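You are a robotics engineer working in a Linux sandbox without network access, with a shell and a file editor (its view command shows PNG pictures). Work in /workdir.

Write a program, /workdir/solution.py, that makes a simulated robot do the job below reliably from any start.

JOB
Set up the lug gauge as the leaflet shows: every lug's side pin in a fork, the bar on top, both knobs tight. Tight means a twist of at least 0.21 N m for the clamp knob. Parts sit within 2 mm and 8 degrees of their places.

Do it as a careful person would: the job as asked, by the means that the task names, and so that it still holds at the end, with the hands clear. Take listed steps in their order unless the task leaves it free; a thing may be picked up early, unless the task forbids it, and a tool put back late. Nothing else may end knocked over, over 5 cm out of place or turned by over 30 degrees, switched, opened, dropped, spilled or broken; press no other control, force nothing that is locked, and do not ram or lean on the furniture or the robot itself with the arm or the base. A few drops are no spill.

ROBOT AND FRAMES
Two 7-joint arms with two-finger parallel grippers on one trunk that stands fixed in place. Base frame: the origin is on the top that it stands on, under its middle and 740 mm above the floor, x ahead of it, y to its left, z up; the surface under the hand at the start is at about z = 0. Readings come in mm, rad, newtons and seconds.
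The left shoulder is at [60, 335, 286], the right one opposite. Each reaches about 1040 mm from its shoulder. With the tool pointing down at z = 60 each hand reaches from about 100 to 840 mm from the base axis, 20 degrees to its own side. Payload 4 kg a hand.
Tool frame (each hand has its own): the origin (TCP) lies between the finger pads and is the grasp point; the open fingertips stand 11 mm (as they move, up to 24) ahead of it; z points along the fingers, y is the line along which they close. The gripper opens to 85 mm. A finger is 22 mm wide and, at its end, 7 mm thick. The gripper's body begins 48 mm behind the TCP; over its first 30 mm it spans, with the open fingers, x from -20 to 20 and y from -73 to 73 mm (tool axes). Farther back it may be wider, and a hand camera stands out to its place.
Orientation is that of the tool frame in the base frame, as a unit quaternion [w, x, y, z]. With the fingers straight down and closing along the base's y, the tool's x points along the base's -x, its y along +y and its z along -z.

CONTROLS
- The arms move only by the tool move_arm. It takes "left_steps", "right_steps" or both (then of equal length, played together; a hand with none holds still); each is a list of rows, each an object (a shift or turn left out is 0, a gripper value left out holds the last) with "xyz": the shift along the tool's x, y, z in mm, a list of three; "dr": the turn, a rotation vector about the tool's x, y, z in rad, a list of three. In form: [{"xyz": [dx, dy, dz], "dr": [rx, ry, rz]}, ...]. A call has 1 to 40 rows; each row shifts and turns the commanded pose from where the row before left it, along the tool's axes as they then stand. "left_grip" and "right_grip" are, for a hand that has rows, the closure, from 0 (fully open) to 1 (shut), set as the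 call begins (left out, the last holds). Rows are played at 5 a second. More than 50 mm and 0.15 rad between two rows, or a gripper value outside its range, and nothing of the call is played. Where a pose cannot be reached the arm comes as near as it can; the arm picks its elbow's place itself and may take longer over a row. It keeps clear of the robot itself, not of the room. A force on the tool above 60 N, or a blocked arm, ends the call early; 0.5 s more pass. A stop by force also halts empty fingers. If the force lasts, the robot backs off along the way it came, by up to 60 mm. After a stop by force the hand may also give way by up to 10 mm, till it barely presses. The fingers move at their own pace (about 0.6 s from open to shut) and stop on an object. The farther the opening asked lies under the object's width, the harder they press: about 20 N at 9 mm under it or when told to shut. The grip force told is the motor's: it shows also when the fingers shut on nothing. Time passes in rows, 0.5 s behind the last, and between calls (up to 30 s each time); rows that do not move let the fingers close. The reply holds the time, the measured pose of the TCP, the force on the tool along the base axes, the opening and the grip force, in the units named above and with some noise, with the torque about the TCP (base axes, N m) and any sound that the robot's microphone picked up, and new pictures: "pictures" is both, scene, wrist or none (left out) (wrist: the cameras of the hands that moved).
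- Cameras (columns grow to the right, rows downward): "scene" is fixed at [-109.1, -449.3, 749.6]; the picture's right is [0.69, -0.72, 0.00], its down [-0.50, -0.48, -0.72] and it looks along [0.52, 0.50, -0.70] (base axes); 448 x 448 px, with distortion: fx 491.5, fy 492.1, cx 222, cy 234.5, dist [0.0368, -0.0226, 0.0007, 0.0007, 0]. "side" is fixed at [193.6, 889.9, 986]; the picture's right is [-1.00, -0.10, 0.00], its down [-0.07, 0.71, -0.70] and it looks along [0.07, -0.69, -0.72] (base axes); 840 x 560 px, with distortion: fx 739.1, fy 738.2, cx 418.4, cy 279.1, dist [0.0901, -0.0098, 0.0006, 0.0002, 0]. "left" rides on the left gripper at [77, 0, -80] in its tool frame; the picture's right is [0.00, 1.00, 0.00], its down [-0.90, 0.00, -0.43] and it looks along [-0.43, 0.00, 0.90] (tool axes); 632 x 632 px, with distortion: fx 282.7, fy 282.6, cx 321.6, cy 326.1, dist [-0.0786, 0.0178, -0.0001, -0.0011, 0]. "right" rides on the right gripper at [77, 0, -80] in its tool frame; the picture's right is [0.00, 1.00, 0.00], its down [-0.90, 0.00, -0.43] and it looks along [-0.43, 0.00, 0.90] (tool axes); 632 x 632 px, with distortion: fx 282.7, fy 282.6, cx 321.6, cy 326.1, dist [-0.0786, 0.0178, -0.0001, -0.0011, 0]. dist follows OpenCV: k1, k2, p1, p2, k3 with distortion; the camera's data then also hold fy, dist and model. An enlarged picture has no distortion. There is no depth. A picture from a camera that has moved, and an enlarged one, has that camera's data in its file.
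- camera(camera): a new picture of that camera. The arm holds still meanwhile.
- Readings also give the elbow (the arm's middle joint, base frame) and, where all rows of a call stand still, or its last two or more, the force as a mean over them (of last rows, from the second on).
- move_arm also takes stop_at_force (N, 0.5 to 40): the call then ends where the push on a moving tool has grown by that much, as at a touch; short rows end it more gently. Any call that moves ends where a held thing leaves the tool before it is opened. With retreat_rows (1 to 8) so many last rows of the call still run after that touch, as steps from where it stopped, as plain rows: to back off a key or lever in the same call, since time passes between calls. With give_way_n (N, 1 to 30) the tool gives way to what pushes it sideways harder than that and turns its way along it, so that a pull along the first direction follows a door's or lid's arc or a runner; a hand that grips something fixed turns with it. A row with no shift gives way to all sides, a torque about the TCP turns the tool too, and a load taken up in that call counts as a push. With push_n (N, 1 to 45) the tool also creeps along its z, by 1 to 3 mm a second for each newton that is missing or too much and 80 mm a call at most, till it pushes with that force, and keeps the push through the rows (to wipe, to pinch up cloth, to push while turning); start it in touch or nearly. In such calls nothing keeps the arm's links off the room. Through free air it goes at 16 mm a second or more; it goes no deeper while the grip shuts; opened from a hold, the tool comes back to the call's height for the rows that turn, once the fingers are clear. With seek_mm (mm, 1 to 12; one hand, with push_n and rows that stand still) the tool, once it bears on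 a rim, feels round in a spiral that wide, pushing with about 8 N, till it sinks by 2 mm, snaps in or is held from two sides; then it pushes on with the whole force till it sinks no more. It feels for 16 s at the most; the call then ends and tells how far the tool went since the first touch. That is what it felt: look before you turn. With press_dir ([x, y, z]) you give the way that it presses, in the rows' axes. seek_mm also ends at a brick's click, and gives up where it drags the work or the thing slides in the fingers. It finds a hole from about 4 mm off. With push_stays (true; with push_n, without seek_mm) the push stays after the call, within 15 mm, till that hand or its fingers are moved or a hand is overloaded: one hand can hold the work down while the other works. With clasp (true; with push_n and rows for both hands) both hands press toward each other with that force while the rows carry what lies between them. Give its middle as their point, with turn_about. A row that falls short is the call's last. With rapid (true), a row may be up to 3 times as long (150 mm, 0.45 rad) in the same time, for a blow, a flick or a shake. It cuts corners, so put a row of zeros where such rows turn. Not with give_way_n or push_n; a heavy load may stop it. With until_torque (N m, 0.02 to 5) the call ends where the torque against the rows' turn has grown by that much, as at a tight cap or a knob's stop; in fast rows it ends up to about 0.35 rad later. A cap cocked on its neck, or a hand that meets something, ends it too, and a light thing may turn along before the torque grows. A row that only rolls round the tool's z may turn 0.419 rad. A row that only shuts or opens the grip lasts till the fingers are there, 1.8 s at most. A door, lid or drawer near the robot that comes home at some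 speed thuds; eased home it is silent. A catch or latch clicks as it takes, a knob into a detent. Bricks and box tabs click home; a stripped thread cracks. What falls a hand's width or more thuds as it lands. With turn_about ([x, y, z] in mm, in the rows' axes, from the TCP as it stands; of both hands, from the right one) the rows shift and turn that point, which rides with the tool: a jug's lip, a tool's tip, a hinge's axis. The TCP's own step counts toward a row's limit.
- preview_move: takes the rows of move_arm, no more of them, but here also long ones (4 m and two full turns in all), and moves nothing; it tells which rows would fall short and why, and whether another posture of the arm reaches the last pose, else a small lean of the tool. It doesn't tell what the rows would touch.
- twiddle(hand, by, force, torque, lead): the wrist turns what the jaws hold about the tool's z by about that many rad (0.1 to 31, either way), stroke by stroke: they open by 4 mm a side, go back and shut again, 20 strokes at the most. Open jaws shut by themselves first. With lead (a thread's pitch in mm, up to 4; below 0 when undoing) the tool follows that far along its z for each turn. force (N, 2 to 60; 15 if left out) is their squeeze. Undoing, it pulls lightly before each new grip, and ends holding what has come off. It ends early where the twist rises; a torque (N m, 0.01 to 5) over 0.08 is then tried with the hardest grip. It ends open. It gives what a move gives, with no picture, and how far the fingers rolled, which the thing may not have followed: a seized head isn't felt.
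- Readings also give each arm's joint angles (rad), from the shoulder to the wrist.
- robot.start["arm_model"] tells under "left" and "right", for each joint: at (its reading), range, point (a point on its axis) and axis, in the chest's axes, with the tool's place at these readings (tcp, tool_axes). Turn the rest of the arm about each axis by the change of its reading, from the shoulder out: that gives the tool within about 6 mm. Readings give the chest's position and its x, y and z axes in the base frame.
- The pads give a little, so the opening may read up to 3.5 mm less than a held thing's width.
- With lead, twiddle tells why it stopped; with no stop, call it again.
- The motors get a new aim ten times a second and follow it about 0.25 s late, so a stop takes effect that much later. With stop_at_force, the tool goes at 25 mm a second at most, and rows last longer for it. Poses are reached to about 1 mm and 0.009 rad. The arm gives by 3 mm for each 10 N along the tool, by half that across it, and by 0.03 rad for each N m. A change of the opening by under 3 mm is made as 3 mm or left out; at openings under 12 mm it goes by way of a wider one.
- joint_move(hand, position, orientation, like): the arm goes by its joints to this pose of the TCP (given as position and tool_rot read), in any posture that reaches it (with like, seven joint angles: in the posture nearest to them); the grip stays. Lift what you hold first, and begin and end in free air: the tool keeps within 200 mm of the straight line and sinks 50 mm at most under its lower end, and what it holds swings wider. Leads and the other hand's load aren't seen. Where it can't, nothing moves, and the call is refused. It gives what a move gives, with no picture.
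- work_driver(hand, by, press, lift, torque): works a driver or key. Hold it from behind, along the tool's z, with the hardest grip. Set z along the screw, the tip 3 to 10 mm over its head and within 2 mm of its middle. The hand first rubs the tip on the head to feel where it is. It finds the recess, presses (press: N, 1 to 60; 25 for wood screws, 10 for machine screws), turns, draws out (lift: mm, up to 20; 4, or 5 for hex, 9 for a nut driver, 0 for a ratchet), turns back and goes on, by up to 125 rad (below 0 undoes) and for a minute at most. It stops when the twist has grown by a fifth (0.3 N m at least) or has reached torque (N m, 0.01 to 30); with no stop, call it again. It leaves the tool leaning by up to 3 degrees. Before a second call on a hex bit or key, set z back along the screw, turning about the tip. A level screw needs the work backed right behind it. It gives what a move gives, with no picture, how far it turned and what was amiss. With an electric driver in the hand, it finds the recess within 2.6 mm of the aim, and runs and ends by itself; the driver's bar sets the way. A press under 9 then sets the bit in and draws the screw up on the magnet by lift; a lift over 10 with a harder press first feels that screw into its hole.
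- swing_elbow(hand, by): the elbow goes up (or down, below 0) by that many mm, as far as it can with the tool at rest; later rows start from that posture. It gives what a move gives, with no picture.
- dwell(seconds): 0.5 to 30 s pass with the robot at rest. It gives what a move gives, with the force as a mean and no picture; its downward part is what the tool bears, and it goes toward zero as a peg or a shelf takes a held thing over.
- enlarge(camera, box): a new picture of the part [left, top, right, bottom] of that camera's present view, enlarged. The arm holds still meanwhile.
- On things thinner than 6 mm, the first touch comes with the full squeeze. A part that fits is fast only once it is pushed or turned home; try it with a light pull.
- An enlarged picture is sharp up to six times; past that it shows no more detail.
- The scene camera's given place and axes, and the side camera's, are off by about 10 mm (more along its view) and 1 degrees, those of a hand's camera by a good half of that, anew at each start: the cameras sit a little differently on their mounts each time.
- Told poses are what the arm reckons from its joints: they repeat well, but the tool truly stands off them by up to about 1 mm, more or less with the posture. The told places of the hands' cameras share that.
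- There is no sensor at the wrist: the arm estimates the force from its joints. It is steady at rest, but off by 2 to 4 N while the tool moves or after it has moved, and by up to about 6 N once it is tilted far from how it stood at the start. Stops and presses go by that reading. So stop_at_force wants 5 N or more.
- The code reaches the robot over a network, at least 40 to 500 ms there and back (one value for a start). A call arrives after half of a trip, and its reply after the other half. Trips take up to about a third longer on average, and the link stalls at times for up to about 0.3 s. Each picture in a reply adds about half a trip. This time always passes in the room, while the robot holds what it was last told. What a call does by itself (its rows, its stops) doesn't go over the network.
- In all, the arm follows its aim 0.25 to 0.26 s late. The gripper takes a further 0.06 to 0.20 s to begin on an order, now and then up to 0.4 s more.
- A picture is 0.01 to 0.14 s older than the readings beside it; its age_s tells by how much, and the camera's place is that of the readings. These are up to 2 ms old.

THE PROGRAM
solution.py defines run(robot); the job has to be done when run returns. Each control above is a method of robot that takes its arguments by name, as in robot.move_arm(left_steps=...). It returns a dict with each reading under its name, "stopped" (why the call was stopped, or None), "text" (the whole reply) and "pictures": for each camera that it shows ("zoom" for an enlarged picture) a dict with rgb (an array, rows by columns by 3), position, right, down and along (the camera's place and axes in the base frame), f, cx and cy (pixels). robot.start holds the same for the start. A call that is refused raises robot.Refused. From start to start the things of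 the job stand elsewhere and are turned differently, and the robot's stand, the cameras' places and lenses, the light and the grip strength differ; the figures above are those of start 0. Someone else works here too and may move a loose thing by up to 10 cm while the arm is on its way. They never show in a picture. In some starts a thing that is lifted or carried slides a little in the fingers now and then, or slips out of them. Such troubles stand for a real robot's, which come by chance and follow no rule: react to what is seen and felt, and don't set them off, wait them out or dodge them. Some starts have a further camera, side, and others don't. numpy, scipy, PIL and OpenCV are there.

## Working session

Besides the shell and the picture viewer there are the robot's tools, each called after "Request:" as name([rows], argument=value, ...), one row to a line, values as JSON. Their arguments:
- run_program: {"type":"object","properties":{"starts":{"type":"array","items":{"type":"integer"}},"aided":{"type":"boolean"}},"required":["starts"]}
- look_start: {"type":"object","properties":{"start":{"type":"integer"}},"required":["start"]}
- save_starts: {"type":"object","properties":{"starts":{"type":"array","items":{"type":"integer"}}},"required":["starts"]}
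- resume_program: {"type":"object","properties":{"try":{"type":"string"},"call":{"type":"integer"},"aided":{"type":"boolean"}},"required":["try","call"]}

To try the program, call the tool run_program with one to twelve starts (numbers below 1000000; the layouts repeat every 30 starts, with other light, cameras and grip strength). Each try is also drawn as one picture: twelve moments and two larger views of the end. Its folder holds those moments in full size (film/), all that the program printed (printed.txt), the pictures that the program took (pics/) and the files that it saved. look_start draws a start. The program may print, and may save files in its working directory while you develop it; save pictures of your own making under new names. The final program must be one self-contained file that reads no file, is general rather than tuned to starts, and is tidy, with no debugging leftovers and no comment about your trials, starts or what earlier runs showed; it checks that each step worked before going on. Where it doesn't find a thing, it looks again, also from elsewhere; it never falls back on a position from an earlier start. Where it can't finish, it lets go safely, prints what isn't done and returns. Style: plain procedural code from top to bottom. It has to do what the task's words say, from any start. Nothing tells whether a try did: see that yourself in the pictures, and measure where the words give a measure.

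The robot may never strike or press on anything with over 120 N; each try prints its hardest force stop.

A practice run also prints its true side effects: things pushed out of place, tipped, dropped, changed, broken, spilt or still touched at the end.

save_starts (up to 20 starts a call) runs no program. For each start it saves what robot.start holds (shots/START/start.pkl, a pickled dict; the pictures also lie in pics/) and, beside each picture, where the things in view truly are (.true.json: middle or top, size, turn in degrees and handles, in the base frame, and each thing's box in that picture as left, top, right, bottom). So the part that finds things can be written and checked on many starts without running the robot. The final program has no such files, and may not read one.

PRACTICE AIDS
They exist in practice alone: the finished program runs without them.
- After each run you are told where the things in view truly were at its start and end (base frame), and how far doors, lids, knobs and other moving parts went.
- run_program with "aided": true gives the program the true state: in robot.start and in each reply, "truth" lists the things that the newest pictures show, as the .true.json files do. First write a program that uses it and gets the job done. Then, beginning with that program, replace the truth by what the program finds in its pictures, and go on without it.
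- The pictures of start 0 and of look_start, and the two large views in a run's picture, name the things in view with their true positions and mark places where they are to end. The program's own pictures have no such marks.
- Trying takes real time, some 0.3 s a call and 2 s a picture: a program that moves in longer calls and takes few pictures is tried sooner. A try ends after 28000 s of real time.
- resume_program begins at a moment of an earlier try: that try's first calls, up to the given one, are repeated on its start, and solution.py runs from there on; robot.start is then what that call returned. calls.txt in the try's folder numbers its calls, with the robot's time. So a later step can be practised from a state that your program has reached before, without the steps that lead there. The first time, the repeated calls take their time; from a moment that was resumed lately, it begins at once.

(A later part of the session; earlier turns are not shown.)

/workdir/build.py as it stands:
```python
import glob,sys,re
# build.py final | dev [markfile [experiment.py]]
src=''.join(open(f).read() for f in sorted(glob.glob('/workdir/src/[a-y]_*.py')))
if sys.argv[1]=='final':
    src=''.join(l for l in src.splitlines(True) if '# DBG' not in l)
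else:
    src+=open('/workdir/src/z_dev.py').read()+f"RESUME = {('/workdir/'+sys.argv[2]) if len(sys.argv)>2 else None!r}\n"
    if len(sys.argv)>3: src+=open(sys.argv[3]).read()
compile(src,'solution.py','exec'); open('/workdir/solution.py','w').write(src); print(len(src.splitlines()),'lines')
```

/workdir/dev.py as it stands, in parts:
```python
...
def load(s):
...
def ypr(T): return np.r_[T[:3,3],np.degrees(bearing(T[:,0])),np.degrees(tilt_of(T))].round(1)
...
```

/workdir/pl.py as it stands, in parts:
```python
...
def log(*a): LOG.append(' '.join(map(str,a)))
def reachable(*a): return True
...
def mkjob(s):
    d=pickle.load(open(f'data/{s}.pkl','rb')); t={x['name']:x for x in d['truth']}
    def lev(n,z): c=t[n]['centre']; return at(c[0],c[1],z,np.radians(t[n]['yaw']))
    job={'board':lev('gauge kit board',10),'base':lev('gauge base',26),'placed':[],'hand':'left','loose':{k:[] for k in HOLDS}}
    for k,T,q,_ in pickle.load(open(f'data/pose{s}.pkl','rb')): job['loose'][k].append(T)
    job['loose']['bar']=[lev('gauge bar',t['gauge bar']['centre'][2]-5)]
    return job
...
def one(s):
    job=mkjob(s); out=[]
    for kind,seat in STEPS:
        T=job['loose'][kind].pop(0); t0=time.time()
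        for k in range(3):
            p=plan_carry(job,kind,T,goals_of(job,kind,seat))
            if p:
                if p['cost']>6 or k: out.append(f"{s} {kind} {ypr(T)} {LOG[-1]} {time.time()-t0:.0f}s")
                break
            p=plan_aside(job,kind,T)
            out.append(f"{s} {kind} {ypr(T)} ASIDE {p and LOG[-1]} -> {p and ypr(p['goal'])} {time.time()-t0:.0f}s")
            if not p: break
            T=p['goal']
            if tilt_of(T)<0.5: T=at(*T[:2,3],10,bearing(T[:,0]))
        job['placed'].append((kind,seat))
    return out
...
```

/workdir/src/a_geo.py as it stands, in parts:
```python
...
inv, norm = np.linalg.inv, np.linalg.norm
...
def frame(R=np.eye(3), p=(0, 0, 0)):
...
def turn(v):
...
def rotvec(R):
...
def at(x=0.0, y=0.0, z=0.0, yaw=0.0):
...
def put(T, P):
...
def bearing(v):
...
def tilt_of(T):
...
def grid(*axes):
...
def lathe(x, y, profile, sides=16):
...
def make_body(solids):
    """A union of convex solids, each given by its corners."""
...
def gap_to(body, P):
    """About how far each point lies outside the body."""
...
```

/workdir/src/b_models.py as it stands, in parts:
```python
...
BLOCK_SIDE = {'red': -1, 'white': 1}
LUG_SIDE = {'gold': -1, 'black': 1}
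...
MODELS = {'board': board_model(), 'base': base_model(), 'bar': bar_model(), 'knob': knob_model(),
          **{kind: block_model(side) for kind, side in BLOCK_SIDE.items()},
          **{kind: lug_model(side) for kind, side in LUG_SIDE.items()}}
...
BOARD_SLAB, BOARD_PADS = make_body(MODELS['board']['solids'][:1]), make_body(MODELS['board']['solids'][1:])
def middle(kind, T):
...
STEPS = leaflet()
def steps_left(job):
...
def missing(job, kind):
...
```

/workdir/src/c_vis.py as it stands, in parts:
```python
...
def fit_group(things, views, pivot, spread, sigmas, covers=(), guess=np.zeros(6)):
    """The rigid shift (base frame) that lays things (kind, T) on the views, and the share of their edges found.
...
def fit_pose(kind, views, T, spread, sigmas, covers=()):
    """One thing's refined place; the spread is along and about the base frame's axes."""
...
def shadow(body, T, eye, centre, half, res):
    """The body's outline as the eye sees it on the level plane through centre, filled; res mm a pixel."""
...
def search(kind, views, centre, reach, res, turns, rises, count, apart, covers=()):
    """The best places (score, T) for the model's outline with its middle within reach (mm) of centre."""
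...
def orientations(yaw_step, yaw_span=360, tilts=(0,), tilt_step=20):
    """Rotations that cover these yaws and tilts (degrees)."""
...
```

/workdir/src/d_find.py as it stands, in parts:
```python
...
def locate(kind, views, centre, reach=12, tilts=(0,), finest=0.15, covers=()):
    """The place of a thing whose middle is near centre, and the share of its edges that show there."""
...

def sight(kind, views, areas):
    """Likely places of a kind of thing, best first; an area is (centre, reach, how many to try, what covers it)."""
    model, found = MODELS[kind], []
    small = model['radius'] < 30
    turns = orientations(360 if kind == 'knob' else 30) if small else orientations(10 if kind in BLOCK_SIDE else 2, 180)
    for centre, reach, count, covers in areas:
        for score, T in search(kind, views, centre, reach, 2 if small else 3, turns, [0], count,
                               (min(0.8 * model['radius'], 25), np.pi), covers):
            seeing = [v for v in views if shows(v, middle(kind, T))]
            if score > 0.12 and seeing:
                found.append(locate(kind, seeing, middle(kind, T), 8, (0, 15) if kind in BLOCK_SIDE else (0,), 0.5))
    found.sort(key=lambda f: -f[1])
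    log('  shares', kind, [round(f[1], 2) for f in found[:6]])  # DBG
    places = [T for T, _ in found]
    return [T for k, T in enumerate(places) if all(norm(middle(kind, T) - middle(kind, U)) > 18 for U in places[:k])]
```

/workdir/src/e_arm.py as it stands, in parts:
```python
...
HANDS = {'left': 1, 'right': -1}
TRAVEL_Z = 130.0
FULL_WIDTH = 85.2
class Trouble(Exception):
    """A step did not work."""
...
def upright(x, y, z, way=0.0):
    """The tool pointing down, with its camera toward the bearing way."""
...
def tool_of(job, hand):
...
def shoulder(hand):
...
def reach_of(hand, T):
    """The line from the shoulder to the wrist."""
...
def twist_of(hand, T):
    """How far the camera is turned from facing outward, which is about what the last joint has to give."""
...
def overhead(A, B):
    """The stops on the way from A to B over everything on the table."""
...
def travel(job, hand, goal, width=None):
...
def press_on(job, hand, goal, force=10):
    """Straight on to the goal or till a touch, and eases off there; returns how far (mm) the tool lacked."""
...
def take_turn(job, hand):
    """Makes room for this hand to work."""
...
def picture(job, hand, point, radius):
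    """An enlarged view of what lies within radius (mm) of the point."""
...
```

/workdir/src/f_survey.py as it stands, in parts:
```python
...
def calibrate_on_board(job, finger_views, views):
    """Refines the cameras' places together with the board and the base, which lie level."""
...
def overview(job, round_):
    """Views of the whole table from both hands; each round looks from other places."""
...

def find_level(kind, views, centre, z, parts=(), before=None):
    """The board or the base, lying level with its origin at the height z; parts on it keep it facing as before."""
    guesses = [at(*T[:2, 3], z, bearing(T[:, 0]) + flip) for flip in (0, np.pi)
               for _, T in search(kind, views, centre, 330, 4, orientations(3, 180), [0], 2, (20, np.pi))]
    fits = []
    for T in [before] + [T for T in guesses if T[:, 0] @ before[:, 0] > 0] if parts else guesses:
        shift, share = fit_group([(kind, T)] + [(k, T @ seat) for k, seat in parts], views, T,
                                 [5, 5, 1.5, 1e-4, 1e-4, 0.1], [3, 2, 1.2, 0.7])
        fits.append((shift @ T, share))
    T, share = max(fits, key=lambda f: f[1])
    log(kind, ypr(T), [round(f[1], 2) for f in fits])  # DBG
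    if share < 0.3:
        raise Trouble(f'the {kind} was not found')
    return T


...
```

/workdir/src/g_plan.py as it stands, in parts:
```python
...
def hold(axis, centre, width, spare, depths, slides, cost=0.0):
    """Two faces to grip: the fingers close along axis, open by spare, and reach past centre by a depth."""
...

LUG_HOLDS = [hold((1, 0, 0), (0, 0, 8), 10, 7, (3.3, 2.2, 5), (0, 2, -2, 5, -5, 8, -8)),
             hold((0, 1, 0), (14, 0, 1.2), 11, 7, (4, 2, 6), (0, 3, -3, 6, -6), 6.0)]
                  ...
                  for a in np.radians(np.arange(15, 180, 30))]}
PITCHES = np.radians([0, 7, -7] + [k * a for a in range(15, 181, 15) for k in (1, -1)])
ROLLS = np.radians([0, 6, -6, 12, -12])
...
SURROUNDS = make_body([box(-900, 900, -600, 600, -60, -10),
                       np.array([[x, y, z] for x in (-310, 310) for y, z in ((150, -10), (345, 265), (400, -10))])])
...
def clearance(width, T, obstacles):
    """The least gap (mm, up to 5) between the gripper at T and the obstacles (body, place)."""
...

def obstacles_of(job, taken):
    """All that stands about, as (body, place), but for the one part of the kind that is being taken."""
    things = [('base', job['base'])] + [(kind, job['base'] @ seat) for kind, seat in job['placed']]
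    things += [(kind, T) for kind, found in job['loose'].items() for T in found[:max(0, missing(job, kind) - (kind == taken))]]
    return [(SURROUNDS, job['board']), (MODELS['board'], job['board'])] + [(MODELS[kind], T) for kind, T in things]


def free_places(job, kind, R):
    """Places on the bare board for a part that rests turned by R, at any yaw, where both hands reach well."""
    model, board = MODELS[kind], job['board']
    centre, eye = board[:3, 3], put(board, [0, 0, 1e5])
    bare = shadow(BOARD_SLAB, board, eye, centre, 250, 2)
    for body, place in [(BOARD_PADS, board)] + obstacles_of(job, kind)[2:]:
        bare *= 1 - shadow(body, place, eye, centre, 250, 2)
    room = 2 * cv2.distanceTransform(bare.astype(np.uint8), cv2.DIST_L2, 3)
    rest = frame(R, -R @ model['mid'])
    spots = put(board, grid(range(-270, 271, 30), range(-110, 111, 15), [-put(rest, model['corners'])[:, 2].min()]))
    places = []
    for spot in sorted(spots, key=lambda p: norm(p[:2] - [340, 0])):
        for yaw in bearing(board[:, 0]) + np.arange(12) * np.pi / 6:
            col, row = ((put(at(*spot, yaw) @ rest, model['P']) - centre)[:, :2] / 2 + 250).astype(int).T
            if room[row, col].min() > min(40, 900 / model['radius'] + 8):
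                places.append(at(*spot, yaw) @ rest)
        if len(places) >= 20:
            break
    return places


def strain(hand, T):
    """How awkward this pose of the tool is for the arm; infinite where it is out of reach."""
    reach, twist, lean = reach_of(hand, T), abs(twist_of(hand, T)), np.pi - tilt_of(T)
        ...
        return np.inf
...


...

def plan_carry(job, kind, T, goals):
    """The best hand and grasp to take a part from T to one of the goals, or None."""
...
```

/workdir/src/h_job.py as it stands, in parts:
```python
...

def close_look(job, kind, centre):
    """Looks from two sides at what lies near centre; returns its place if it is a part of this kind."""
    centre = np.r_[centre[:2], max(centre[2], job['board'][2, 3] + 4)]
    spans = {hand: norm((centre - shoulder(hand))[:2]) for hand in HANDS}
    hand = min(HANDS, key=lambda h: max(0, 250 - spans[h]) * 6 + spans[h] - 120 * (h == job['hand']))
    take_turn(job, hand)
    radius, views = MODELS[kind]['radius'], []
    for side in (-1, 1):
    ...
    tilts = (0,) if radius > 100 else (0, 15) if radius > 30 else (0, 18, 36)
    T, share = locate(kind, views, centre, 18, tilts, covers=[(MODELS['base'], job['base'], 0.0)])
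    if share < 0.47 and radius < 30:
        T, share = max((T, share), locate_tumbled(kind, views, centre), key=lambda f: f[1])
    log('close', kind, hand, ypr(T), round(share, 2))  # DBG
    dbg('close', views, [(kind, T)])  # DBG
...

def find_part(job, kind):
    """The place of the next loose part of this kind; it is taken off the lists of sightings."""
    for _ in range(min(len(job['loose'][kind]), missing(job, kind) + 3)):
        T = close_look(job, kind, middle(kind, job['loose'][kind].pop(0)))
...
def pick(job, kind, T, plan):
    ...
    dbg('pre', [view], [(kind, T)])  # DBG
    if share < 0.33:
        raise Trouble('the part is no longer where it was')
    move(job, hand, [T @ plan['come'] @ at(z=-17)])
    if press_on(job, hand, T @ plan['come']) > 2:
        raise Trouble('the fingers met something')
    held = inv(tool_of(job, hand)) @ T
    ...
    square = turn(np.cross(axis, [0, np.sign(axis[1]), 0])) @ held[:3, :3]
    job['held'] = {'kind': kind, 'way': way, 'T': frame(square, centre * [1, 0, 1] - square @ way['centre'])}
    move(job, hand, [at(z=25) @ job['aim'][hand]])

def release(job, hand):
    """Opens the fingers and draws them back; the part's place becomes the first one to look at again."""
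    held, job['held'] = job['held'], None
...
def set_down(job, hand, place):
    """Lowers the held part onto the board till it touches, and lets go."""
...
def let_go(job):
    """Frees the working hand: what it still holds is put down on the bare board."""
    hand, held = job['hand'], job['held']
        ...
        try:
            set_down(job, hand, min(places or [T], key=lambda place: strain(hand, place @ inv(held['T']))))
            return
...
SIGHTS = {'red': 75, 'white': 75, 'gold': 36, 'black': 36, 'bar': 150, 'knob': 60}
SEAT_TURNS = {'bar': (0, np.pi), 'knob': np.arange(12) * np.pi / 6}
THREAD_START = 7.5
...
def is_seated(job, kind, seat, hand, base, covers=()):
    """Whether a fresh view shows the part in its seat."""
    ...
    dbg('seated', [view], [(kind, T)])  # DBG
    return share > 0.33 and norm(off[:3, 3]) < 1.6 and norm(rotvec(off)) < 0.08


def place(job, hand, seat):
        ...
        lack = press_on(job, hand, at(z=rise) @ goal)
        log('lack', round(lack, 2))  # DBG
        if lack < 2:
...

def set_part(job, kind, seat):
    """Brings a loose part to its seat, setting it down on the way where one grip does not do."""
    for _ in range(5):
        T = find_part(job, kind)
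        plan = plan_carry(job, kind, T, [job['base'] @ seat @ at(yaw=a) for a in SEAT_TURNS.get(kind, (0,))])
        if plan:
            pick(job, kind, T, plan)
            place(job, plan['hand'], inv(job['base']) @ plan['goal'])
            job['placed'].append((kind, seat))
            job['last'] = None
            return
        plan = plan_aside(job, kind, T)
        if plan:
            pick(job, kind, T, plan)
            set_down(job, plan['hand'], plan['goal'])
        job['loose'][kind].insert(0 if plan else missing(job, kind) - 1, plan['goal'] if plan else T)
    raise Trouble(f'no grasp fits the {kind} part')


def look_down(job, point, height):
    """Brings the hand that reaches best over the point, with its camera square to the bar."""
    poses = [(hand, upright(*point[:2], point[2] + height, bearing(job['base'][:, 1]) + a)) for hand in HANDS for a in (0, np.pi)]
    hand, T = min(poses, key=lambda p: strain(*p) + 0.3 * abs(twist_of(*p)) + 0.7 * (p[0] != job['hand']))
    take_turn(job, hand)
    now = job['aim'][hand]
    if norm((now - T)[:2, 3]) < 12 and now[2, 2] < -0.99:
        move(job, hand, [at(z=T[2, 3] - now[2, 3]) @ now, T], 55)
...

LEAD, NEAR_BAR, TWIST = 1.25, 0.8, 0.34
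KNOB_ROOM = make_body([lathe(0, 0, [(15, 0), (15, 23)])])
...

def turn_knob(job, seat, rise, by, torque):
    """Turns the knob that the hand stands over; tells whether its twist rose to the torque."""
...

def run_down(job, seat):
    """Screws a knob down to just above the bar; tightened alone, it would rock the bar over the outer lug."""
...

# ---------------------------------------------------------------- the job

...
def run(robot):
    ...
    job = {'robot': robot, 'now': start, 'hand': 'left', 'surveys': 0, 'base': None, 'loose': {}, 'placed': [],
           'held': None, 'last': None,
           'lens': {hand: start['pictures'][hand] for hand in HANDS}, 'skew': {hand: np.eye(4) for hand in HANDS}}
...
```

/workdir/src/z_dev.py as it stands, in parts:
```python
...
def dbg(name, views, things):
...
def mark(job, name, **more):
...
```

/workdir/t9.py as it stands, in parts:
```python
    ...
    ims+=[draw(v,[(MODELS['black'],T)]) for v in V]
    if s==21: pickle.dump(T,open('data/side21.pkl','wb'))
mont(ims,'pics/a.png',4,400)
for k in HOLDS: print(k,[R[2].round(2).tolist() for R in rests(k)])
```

```bash
cd /workdir && python - <<'EOF'
def sub(f, old, new):
    s=open(f).read(); assert s.count(old)==1, (f, s.count(old), old[:60]); open(f,'w').write(s.replace(old,new))
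def cut(f, a, b, new):
    s=open(f).read(); i=s.index(a); j=s.index(b,i) if b else len(s); open(f,'w').write(s[:i]+new+s[j:])

open('src/e_arm.py','a').write('''

def look_twice(job, centre, radius):
    """Close views from two sides of what lies within radius (mm) of centre."""
    spans = {hand: norm((centre - shoulder(hand))[:2]) for hand in HANDS}
    hand = min(HANDS, key=lambda h: max(0, 250 - spans[h]) * 6 + spans[h] - 120 * (h == job['hand']))
    take_turn(job, hand)
    spot, views = upright(*centre[:2], 170 if radius > 120 else TRAVEL_Z, bearing(centre - shoulder(hand))), []
    for side in (-1, 1):
        travel(job, hand, spot @ at(np.clip(spans[hand] - 27, 215, 680) - spans[hand], 55 * side, 0), FULL_WIDTH)
        views.append(picture(job, hand, centre, radius))
    return views
''')

f='src/f_survey.py'
cut(f,'def find_level',None,'''def level_guesses(kind, views, centre, z):
    """Rough places for the board or the base, lying level with its origin at the height z."""
    found = search(kind, views, centre, 330, 4, orientations(3, 180), [0], 2, (20, np.pi))
    return [at(*T[:2, 3], z, bearing(T[:, 0]) + flip) for flip in (0, np.pi) for _, T in found]


def fit_level(kind, views, guesses, sigmas, parts=()):
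    """The best level place for the board or the base; parts on it are fitted along."""
    fits = []
    for T in guesses:
        shift, share = fit_group([(kind, T)] + [(k, T @ seat) for k, seat in parts], views, T,
                                 [5, 5, 1.5, 1e-4, 1e-4, 0.1], sigmas)
        fits.append((shift @ T, share))
    T, share = max(fits, key=lambda f: f[1])
    log(kind, ypr(T), [round(f[1], 2) for f in fits])  # DBG
    if share < 0.26:
        raise Trouble(f'the {kind} was not found')
    return T


def study_base(job):
    """Fixes the base's place by a close look, and also the way it faces as long as it is bare."""
    views = look_twice(job, job['base'][:3, 3], 165)
    guesses = [job['base'] @ at(x, y) for x, y in grid((-2.5, 2.5), (-3, 0, 3))]
    T = fit_level('base', views, guesses, [2, 1.3, 0.8, 0.5], job['placed'])
    job['base'] = fit_level('base', views, [T] if job['placed'] else [T, T @ at(yaw=np.pi)], [0.5, 0.3, 0.2], job['placed'])
    dbg('base', views, [('base', job['base'])])  # DBG


def on_base(job):
    """The base and the parts that have been set, as (kind, place)."""
    return [('base', job['base'])] + [(kind, job['base'] @ seat) for kind, seat in job['placed']]


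def is_placed(job, kind, T):
    return any(k == kind and norm((middle(kind, T) - middle(kind, U))[:2]) < 9 for k, U in on_base(job))


def doubt(job, kind, T):
    """What speaks against a sighting: lying far off the board, on the leaflet or the robot's foot, or in a seat."""
    point = middle(kind, T)
    x, y, z = put(inv(job['board']), point)
    if norm(point[:2]) < 100 or (abs(x) < 300 and y > 165) or is_placed(job, kind, T):
        return 1.0
    return 0.002 * max(0, gap_to(BOARD_SLAB, np.array([[x, y, 0]]))[0] - 60)


def survey(job):
    """Looks over the table for the board, the base and the parts that are still to be set."""
    by_hand = overview(job, job['surveys'])
    job['surveys'] += 1
    views, coarse = by_hand['left'] + by_hand['right'], [3, 2, 1.2, 0.7]
    if job['finger_views']:
        job['board'] = fit_level('board', views, level_guesses('board', views, (320, 50, 10), 10), coarse)
    x, y, level = job['board'][:3, 3]
    guesses = level_guesses('base', views, (x, y, level + 32), level + 16)
    if job['placed']:
        guesses = [T for T in [job['base']] + guesses if T[:, 0] @ job['base'][:, 0] > 0]
    job['base'] = fit_level('base', views, guesses, coarse, job['placed'])
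    if job['finger_views']:
        calibrate_on_board(job, job['finger_views'], by_hand)
        job['finger_views'] = None
    study_base(job)
    covers = [(MODELS[kind], T, 0.0) for kind, T in on_base(job)]
    for kind in dict(steps_left(job)):
        count, z = {'red': (2, 8), 'white': (4, 8), 'bar': (3, 14)}.get(kind, (14, 7))
        areas = [((x, y, level + z), 520, count, covers + [(BOARD_PADS, job['board'], 0.0)] * (kind == 'white'))]
        if job['surveys'] > 1:
            areas.append((put(job['base'], [0, 0, 14]), 165, count // 2, [c for c in covers if c[0] is MODELS[kind]]))
        job['loose'][kind] = sight(kind, views, areas, lambda T: doubt(job, kind, T))
        log('survey', kind, [middle(kind, T).round().astype(int).tolist() for T in job['loose'][kind][:5]])  # DBG
''')
sub(f,"level_guesses('board', views, (320, 50, 10), 10)","level_guesses('board', views, (320, 50, 10 + MODELS['board']['mid'][2]), 10)")

f='src/d_find.py'
sub(f,'def sight(kind, views, areas):','def sight(kind, views, areas, doubt):')
sub(f,'''            if score > 0.12 and seeing:
                found.append(locate(kind, seeing, middle(kind, T), 8, (0, 15) if kind in BLOCK_SIDE else (0,), 0.5))
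''','''            if score > 0.12 and seeing and doubt(T) < 1:
                T, share = locate(kind, seeing, middle(kind, T), 8, (0, 15) if kind in BLOCK_SIDE else (0,), 0.5)
                found.append((T, share - doubt(T)))
''')
sub(f,"places = [T for T, _ in found]","places = [T for T, merit in found if merit > 0]")

f='src/g_plan.py'
cut(f,'LUG_HOLDS = ','PITCHES =','''LUG_HOLDS = [hold((1, 0, 0), (0, 0, 8), 10, 7, (3.3, 2.2, 5, 0.5), (0, 2, -2, 5, -5, 8, -8)),
             hold((0, 1, 0), (14, 0, 1.2), 11, 7, (4, 2, 6), (0, 3, -3, 6, -6), 6.0)]
BLOCK_HOLDS = [hold((0, 1, 0), (0, 0, 6), 49, spare, (3.5, 1), (0, 10, -10, 20, -20, 30, -30), cost)
               for spare, cost in ((12, 0.0), (6, 1.5))]
HOLDS = {'gold': LUG_HOLDS, 'black': LUG_HOLDS, 'red': BLOCK_HOLDS, 'white': BLOCK_HOLDS,
         'bar': [hold((0, 1, 0), (0, 0, 5), 18, spare, (3, 1), (0, 12, -12), cost) for spare, cost in ((10, 0.0), (6, 1.5))],
         'knob': [hold((np.cos(a), np.sin(a), 0), (0, 0, 10), 28.8, 10, (4, 2), (0,))
                  for a in np.radians(np.arange(15, 180, 30))]}
''')
cut(f,'def obstacles_of','def strain','''def obstacles_of(job, taken):
    """All that stands about, as (body, place), but for the one part of the kind that is being taken."""
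    loose = [(kind, T) for kind, found in job['loose'].items() for T in found[:max(0, missing(job, kind) - (kind == taken))]]
    return [(SURROUNDS, job['board']), (MODELS['board'], job['board'])] + [(MODELS[k], T) for k, T in on_base(job) + loose]


def free_places(job, kind, R):
    """Roomy places on the bare board for a part that rests turned by R, at any yaw, where both hands reach well."""
    model, board = MODELS[kind], job['board']
    centre, eye = board[:3, 3], put(board, [0, 0, 1e5])
    bare = shadow(BOARD_SLAB, board, eye, centre, 250, 2)
    for body, place in [(BOARD_PADS, board)] + obstacles_of(job, kind)[2:]:
        bare *= 1 - shadow(body, place, eye, centre, 250, 2)
    room = 2 * cv2.distanceTransform(bare.astype(np.uint8), cv2.DIST_L2, 3)
    rest = frame(R, -R @ model['mid'])
    spots = put(board, grid(range(-285, 286, 15), range(-120, 121, 10), [-put(rest, model['corners'])[:, 2].min()]))
    places = []
    for yaw in bearing(board[:, 0]) + np.arange(12) * np.pi / 6:
        outline = put(at(yaw=yaw) @ rest, model['P'][::3])
        u = ((spots[:, None] + outline - centre)[..., :2] / 2 + 250).astype(int)
        gaps = np.minimum(room[u[..., 1], u[..., 0]].min(1), min(40, 900 / model['radius'] + 8))
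        merits = gaps - 0.03 * norm(spots[:, :2] - [340, 0], axis=1)
        places += [(merits[k], at(*spots[k], yaw) @ rest) for k in np.argsort(-merits)[:2] if gaps[k] > 5]
    return [place for merit, place in places if merit > max(m for m, _ in places) - 6]


''')
cut(f,'def plan_carry',None,'''def pick_options(job, kind, T):
    """(cost, hand, grasp) for each grasp of the part at T that a hand can take, the cheapest first."""
    options = [(grasp['cost'] + strain(hand, T @ grasp['come']) + 0.7 * (hand != job['hand']), hand, grasp)
               for grasp in grasps(kind, T) for hand in HANDS]
    return sorted((option for option in options if option[0] < np.inf), key=lambda option: option[0])


def crowding(job, width, tool, obstacles):
    """The cost of having the open fingers close to things; it grows with each setback."""
    gap = clearance(width, tool, obstacles)
    return np.inf if gap < 0.7 else 1.5 * (1 + job['wary']) * max(0, min(2.2 + job['wary'], 5) - gap)


def plan_carry(job, kind, T, options, goals):
    """The best hand and grasp to take a part from T to one of the goals, or None."""
    obstacles, plans = obstacles_of(job, kind), []
    for cost, hand, grasp in options:
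        if len(plans) > 5 and cost > sorted(p['cost'] for p in plans)[5]:
            break
        width = grasp['way']['open']
        if 'crowding' not in grasp:
            grasp['crowding'] = crowding(job, width, T @ grasp['come'], obstacles + [(MODELS[kind], T)])
        if grasp['crowding'] < np.inf:
            ease, k = min((strain(hand, goal @ grasp['shut']), k) for k, goal in enumerate(goals))
            if ease < np.inf:
                cost += ease + grasp['crowding'] + crowding(job, width, goals[k] @ grasp['shut'], obstacles)
                plans += [dict(grasp, cost=cost, hand=hand, goal=goals[k])] * int(cost < np.inf)
    for plan in sorted(plans, key=lambda p: p['cost'])[:12]:
        hand, pick, drop = plan['hand'], T @ plan['come'], plan['goal'] @ plan['shut']
        take_turn(job, hand)
        if reachable(job, hand, overhead(tool_of(job, hand), pick) + overhead(pick, drop)):
            log('plan', hand, round(plan['cost'], 1), 'pitch', round(np.degrees(plan['pitch'])), 'tcp', plan['come'][:3, 3], 'open', plan['way']['open'],  # DBG
                'twist', round(twist_of(hand, pick), 2), round(twist_of(hand, drop), 2), 'span', norm(reach_of(hand, pick)).round())  # DBG
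            return plan
    return None


def plan_aside(job, kind, T, options):
    """A carry that sets the part down where and how it is easier to take again, or None."""
    tips = [turn(np.multiply(axis, a)) for a in (0.45, -0.45, 0.62, -0.62) for axis in ((1, 0, 0), (0, 1, 0))]
    sides = {'knob': [turn([np.pi / 2, 0, 0]) @ turn([0, 0, a]) for a in np.radians(np.arange(15, 360, 30))],
             **{lug: [turn([0, -np.pi / 2, 0]), turn([side * np.pi / 2, 0, 0])] for lug, side in LUG_SIDE.items()}}
    for R in [np.eye(3)] + tips + (sides.get(kind, []) if tilt_of(T) > 1.8 else []):
        goals = free_places(job, kind, R)
        plan = plan_carry(job, kind, T, options, goals) if goals else None
        if plan:
            return plan
    return None
''')

f='src/h_job.py'
cut(f,'def close_look','    T, share = locate(kind, views, centre, 18','''def close_look(job, kind, centre):
    """Looks at what lies near centre; returns its place if it is a loose part of this kind."""
    centre = np.r_[centre[:2], max(centre[2], job['board'][2, 3] + 4)]
    radius = MODELS[kind]['radius']
    views = look_twice(job, centre, radius + 20)
    tilts = (0,) if radius > 100 else (0, 15) if radius > 30 else (0, 18, 36)
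''')
sub(f,"    log('close', kind, hand, ypr(T)","    log('close', kind, job['hand'], ypr(T)")
sub(f,"missing(job, kind) + 3))","missing(job, kind) + 5))")
sub(f,'''    if share < 0.33:
        raise Trouble('the part is no longer''','''    if share < 0.45:
        raise Trouble('the part is no longer''')
sub(f,"""    job['held'] = {'kind': kind, 'way': way, 'T': frame""","""    job['held'] = {'kind': kind, 'way': way, 'from': T, 'T': frame""")
sub(f,"min(places or [T], key","min(places or [held['from']], key")
sub(f,'''    """Frees the working hand: what it still holds is put down on the bare board."""''','''    """Frees the working hand: what it still holds is put down on the bare board, or else where it came from."""''')
sub(f,"    return share > 0.33 and norm(off[:3, 3]) < 1.6 and norm(rotvec(off)) < 0.08\n",
"    corners = MODELS[kind]['corners']\n    return share > 0.42 and norm(off[:3, 3]) < 1.6 and norm(put(off, corners) - corners, axis=1).max() < 2.5\n")
cut(f,"        log('lack', round(lack, 2))","    release(job, hand)\n    if not (knob",'''        if kind in LUG_SIDE and 1.2 < lack < 4:
            log('lack0', round(lack, 2))  # DBG
            lack = press_on(job, hand, at(z=-3) @ goal, 15) - 3
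        log('lack', round(lack, 2))  # DBG
        if lack < 2:
            break
    if lack > 3:
        raise Trouble(f'the {kind} part does not go into its seat')
''')
cut(f,"def set_part","def look_down",'''def set_part(job, kind, seat):
    """Brings a loose part to its seat, setting it down on the way where one grip does not do."""
    for _ in range(4):
        T = find_part(job, kind)
        options = pick_options(job, kind, T)
        plan = plan_carry(job, kind, T, options, [job['base'] @ seat @ at(yaw=a) for a in SEAT_TURNS.get(kind, (0,))])
        if plan:
            pick(job, kind, T, plan)
            place(job, plan['hand'], inv(job['base']) @ plan['goal'])
            job['placed'].append((kind, seat))
            job['last'], job['wary'] = None, 0
            return
        plan = plan_aside(job, kind, T, options)
        if plan:
            pick(job, kind, T, plan)
            set_down(job, plan['hand'], plan['goal'])
            job['loose'][kind].insert(0, plan['goal'])
        elif missing(job, kind) > 1:
            job['loose'][kind].insert(missing(job, kind) - 1, T)
        else:
            job['last'] = kind, T
            break
    raise Trouble(f'no grasp fits the {kind} part')


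''')
sub(f,"""        raise Trouble('the fingers met something')""","""        job['wary'] += 1
        raise Trouble('the fingers met something')""")
sub(f,"'held': None, 'last': None,","'held': None, 'last': None, 'wary': 0,")
cut(f,"LEAD, NEAR_BAR","def turn_knob",'''LEAD, NEAR_BAR, TWIST = 1.25, 1.3, 0.34
KNOB_ROOM = make_body([lathe(0, 0, [(15, 0), (15, 23)])])
BAR_SEAT = STEPS[-3][1]


def knob_rise(job, seat):
    """How far (mm) the knob on this stud stands above the bar, as a fresh view shows it."""
    place = job['base'] @ seat
    hand = look_down(job, place[:3, 3], 55)
    view = picture(job, hand, middle('knob', place), SIGHTS['knob'])
    fits = [fit_group([('bar', job['base'] @ BAR_SEAT)], [view], at(*place[:3, 3], bearing(job['base'][:, 0])),
                      [2, 2, 0.7, 0.002, 0.002, 0.02], [1, 0.6, 0.4, 0.25, 0.15], [(KNOB_ROOM, place, 0.5)], guess)
            for guess in grid((-2, 0, 2), (-3, -1.5, 0, 1.5, 3), [0], [0], [0], [0])]
    shift, ground = max(fits, key=lambda f: f[1])
    fits = [fit_pose('knob', [view], shift @ place @ at(z=z, yaw=yaw), [0.1, 0.1, 2, 0.005, 0.005, 0.2], [0.8, 0.5, 0.3, 0.2, 0.15])
            for z, yaw in grid((0, 2.5, 5, 7.5), (0, 0.17, 0.35))]
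    T, share = max(fits, key=lambda f: f[1])
    log('rise', hand, '+-'[int(seat[0, 3] < 0)], (inv(shift @ place) @ T)[:3, 3], round(share, 2), 'bar', (shift @ place - place)[:3, 3], round(ground, 2), job['now']['time_s'])  # DBG
    dbg('rise', [view], [('knob', T), ('bar', shift @ job['base'] @ BAR_SEAT)])  # DBG
    if share < 0.33 or ground < 0.35:
        raise Trouble('no knob is seen on the stud')
    job['base'] = at(*(shift @ place - place)[:2, 3]) @ job['base']
    return (inv(shift @ place) @ T)[2, 3]


''')
cut(f,"def run_down","# ---------------------------------------------------------------- the job",'''def run_down(job, seats):
    """Screws the knobs down by turns, always the higher one: one that went ahead would rock the bar over its lug."""
    rises = [THREAD_START + 1] * 2
    for _ in range(30):
        k = int(rises[1] >= rises[0])
        rise = knob_rise(job, seats[k])
        by = np.clip((rise - NEAR_BAR) / LEAD * 2 * np.pi, 2.2, 18)
        if turn_knob(job, seats[k], rise, by, 0.15) and rise < 2.5:
            return seats[k], seats[1 - k]
        rises[k] = rise - by / (2 * np.pi) * LEAD
    raise Trouble('a knob does not run down its stud')


def tighten(job, seat):
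    for _ in range(4):
        if turn_knob(job, seat, knob_rise(job, seat), 8, TWIST):
            return
    raise Trouble('a knob does not come tight')


def clamp(job):
    """Runs both knobs down, tightens them in turn and checks that they and the bar sit right."""
    last, first = run_down(job, [seat for _, seat in STEPS[-2:]])
    mark(job, 'down')  # DBG
    for seat in (first, last, first):
        tighten(job, seat)
    if max(abs(knob_rise(job, seat)) for seat in (first, last)) > 1.8:
        raise Trouble('a knob is tight but not down on the bar')
    if not is_seated(job, 'bar', BAR_SEAT, look_down(job, (job['base'] @ BAR_SEAT)[:3, 3], 90), job['base']):
        raise Trouble('the bar does not lie level')


''')
s=open('pl.py').read()
s=s.replace("'hand':'left',","'hand':'left','wary':0,").replace("p=plan_carry(job,kind,T,goals_of","o=pick_options(job,kind,T); p=plan_carry(job,kind,T,o,goals_of").replace("plan_aside(job,kind,T)","plan_aside(job,kind,T,o)")
s=s.replace("    job['loose']['bar']=","    if s==21:\n        S=pickle.load(open('data/side21.pkl','rb')); S=S[0] if isinstance(S,tuple) else S\n        job['loose']['black']=[S if norm((middle('black',S)-middle('black',U))[:2])<15 else U for U in job['loose']['black']]\n    job['loose']['bar']=")
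open('pl.py','w').write(s)
EOF
python -c "
import pickle; print(pickle.load(open('/workdir/data/side21.pkl','rb')))"; cd /workdir; time python pl.py 20 21 29 12
```

```text
[[ 1.26134162e-01 -4.64740059e-03  9.92002306e-01  4.15729433e+02]
 [ 9.92013002e-01  1.20946731e-03 -1.26129856e-01 -1.62864817e+02]
 [-6.13618395e-04  9.99988469e-01  4.76283695e-03  1.61716136e+01]
 [ 0.00000000e+00  0.00000000e+00  0.00000000e+00  1.00000000e+00]]
20 black [ 358.1 -273.9   12.     5.5   27.5] plan left 10.6 pitch 7 tcp [ 4.95 -5.1  32.08] open 17 twist -0.3 2.58 span 610.0 3s
21 black [ 415.7 -162.9   16.2   82.8   89.7] ASIDE plan right 11.0 pitch 90 tcp [-2.49 23.67 16.  ] open 17 twist -0.48 1.76 span 395.0 -> [ 248.2    3.9   13.2 -150.    35.5] 4s
21 black [ 248.2    3.9   13.2 -150.    35.5] plan right 2.5 pitch 0 tcp [ 0.  0. 29.] open 17 twist 0.7 0.68 span 517.0 5s
real	0m18.373s
user	0m34.682s
sys	0m0.343s
```

```bash
cd /workdir && python build.py dev && python -m pyflakes solution.py 2>/dev/null | head
```

```text
1447 lines
```

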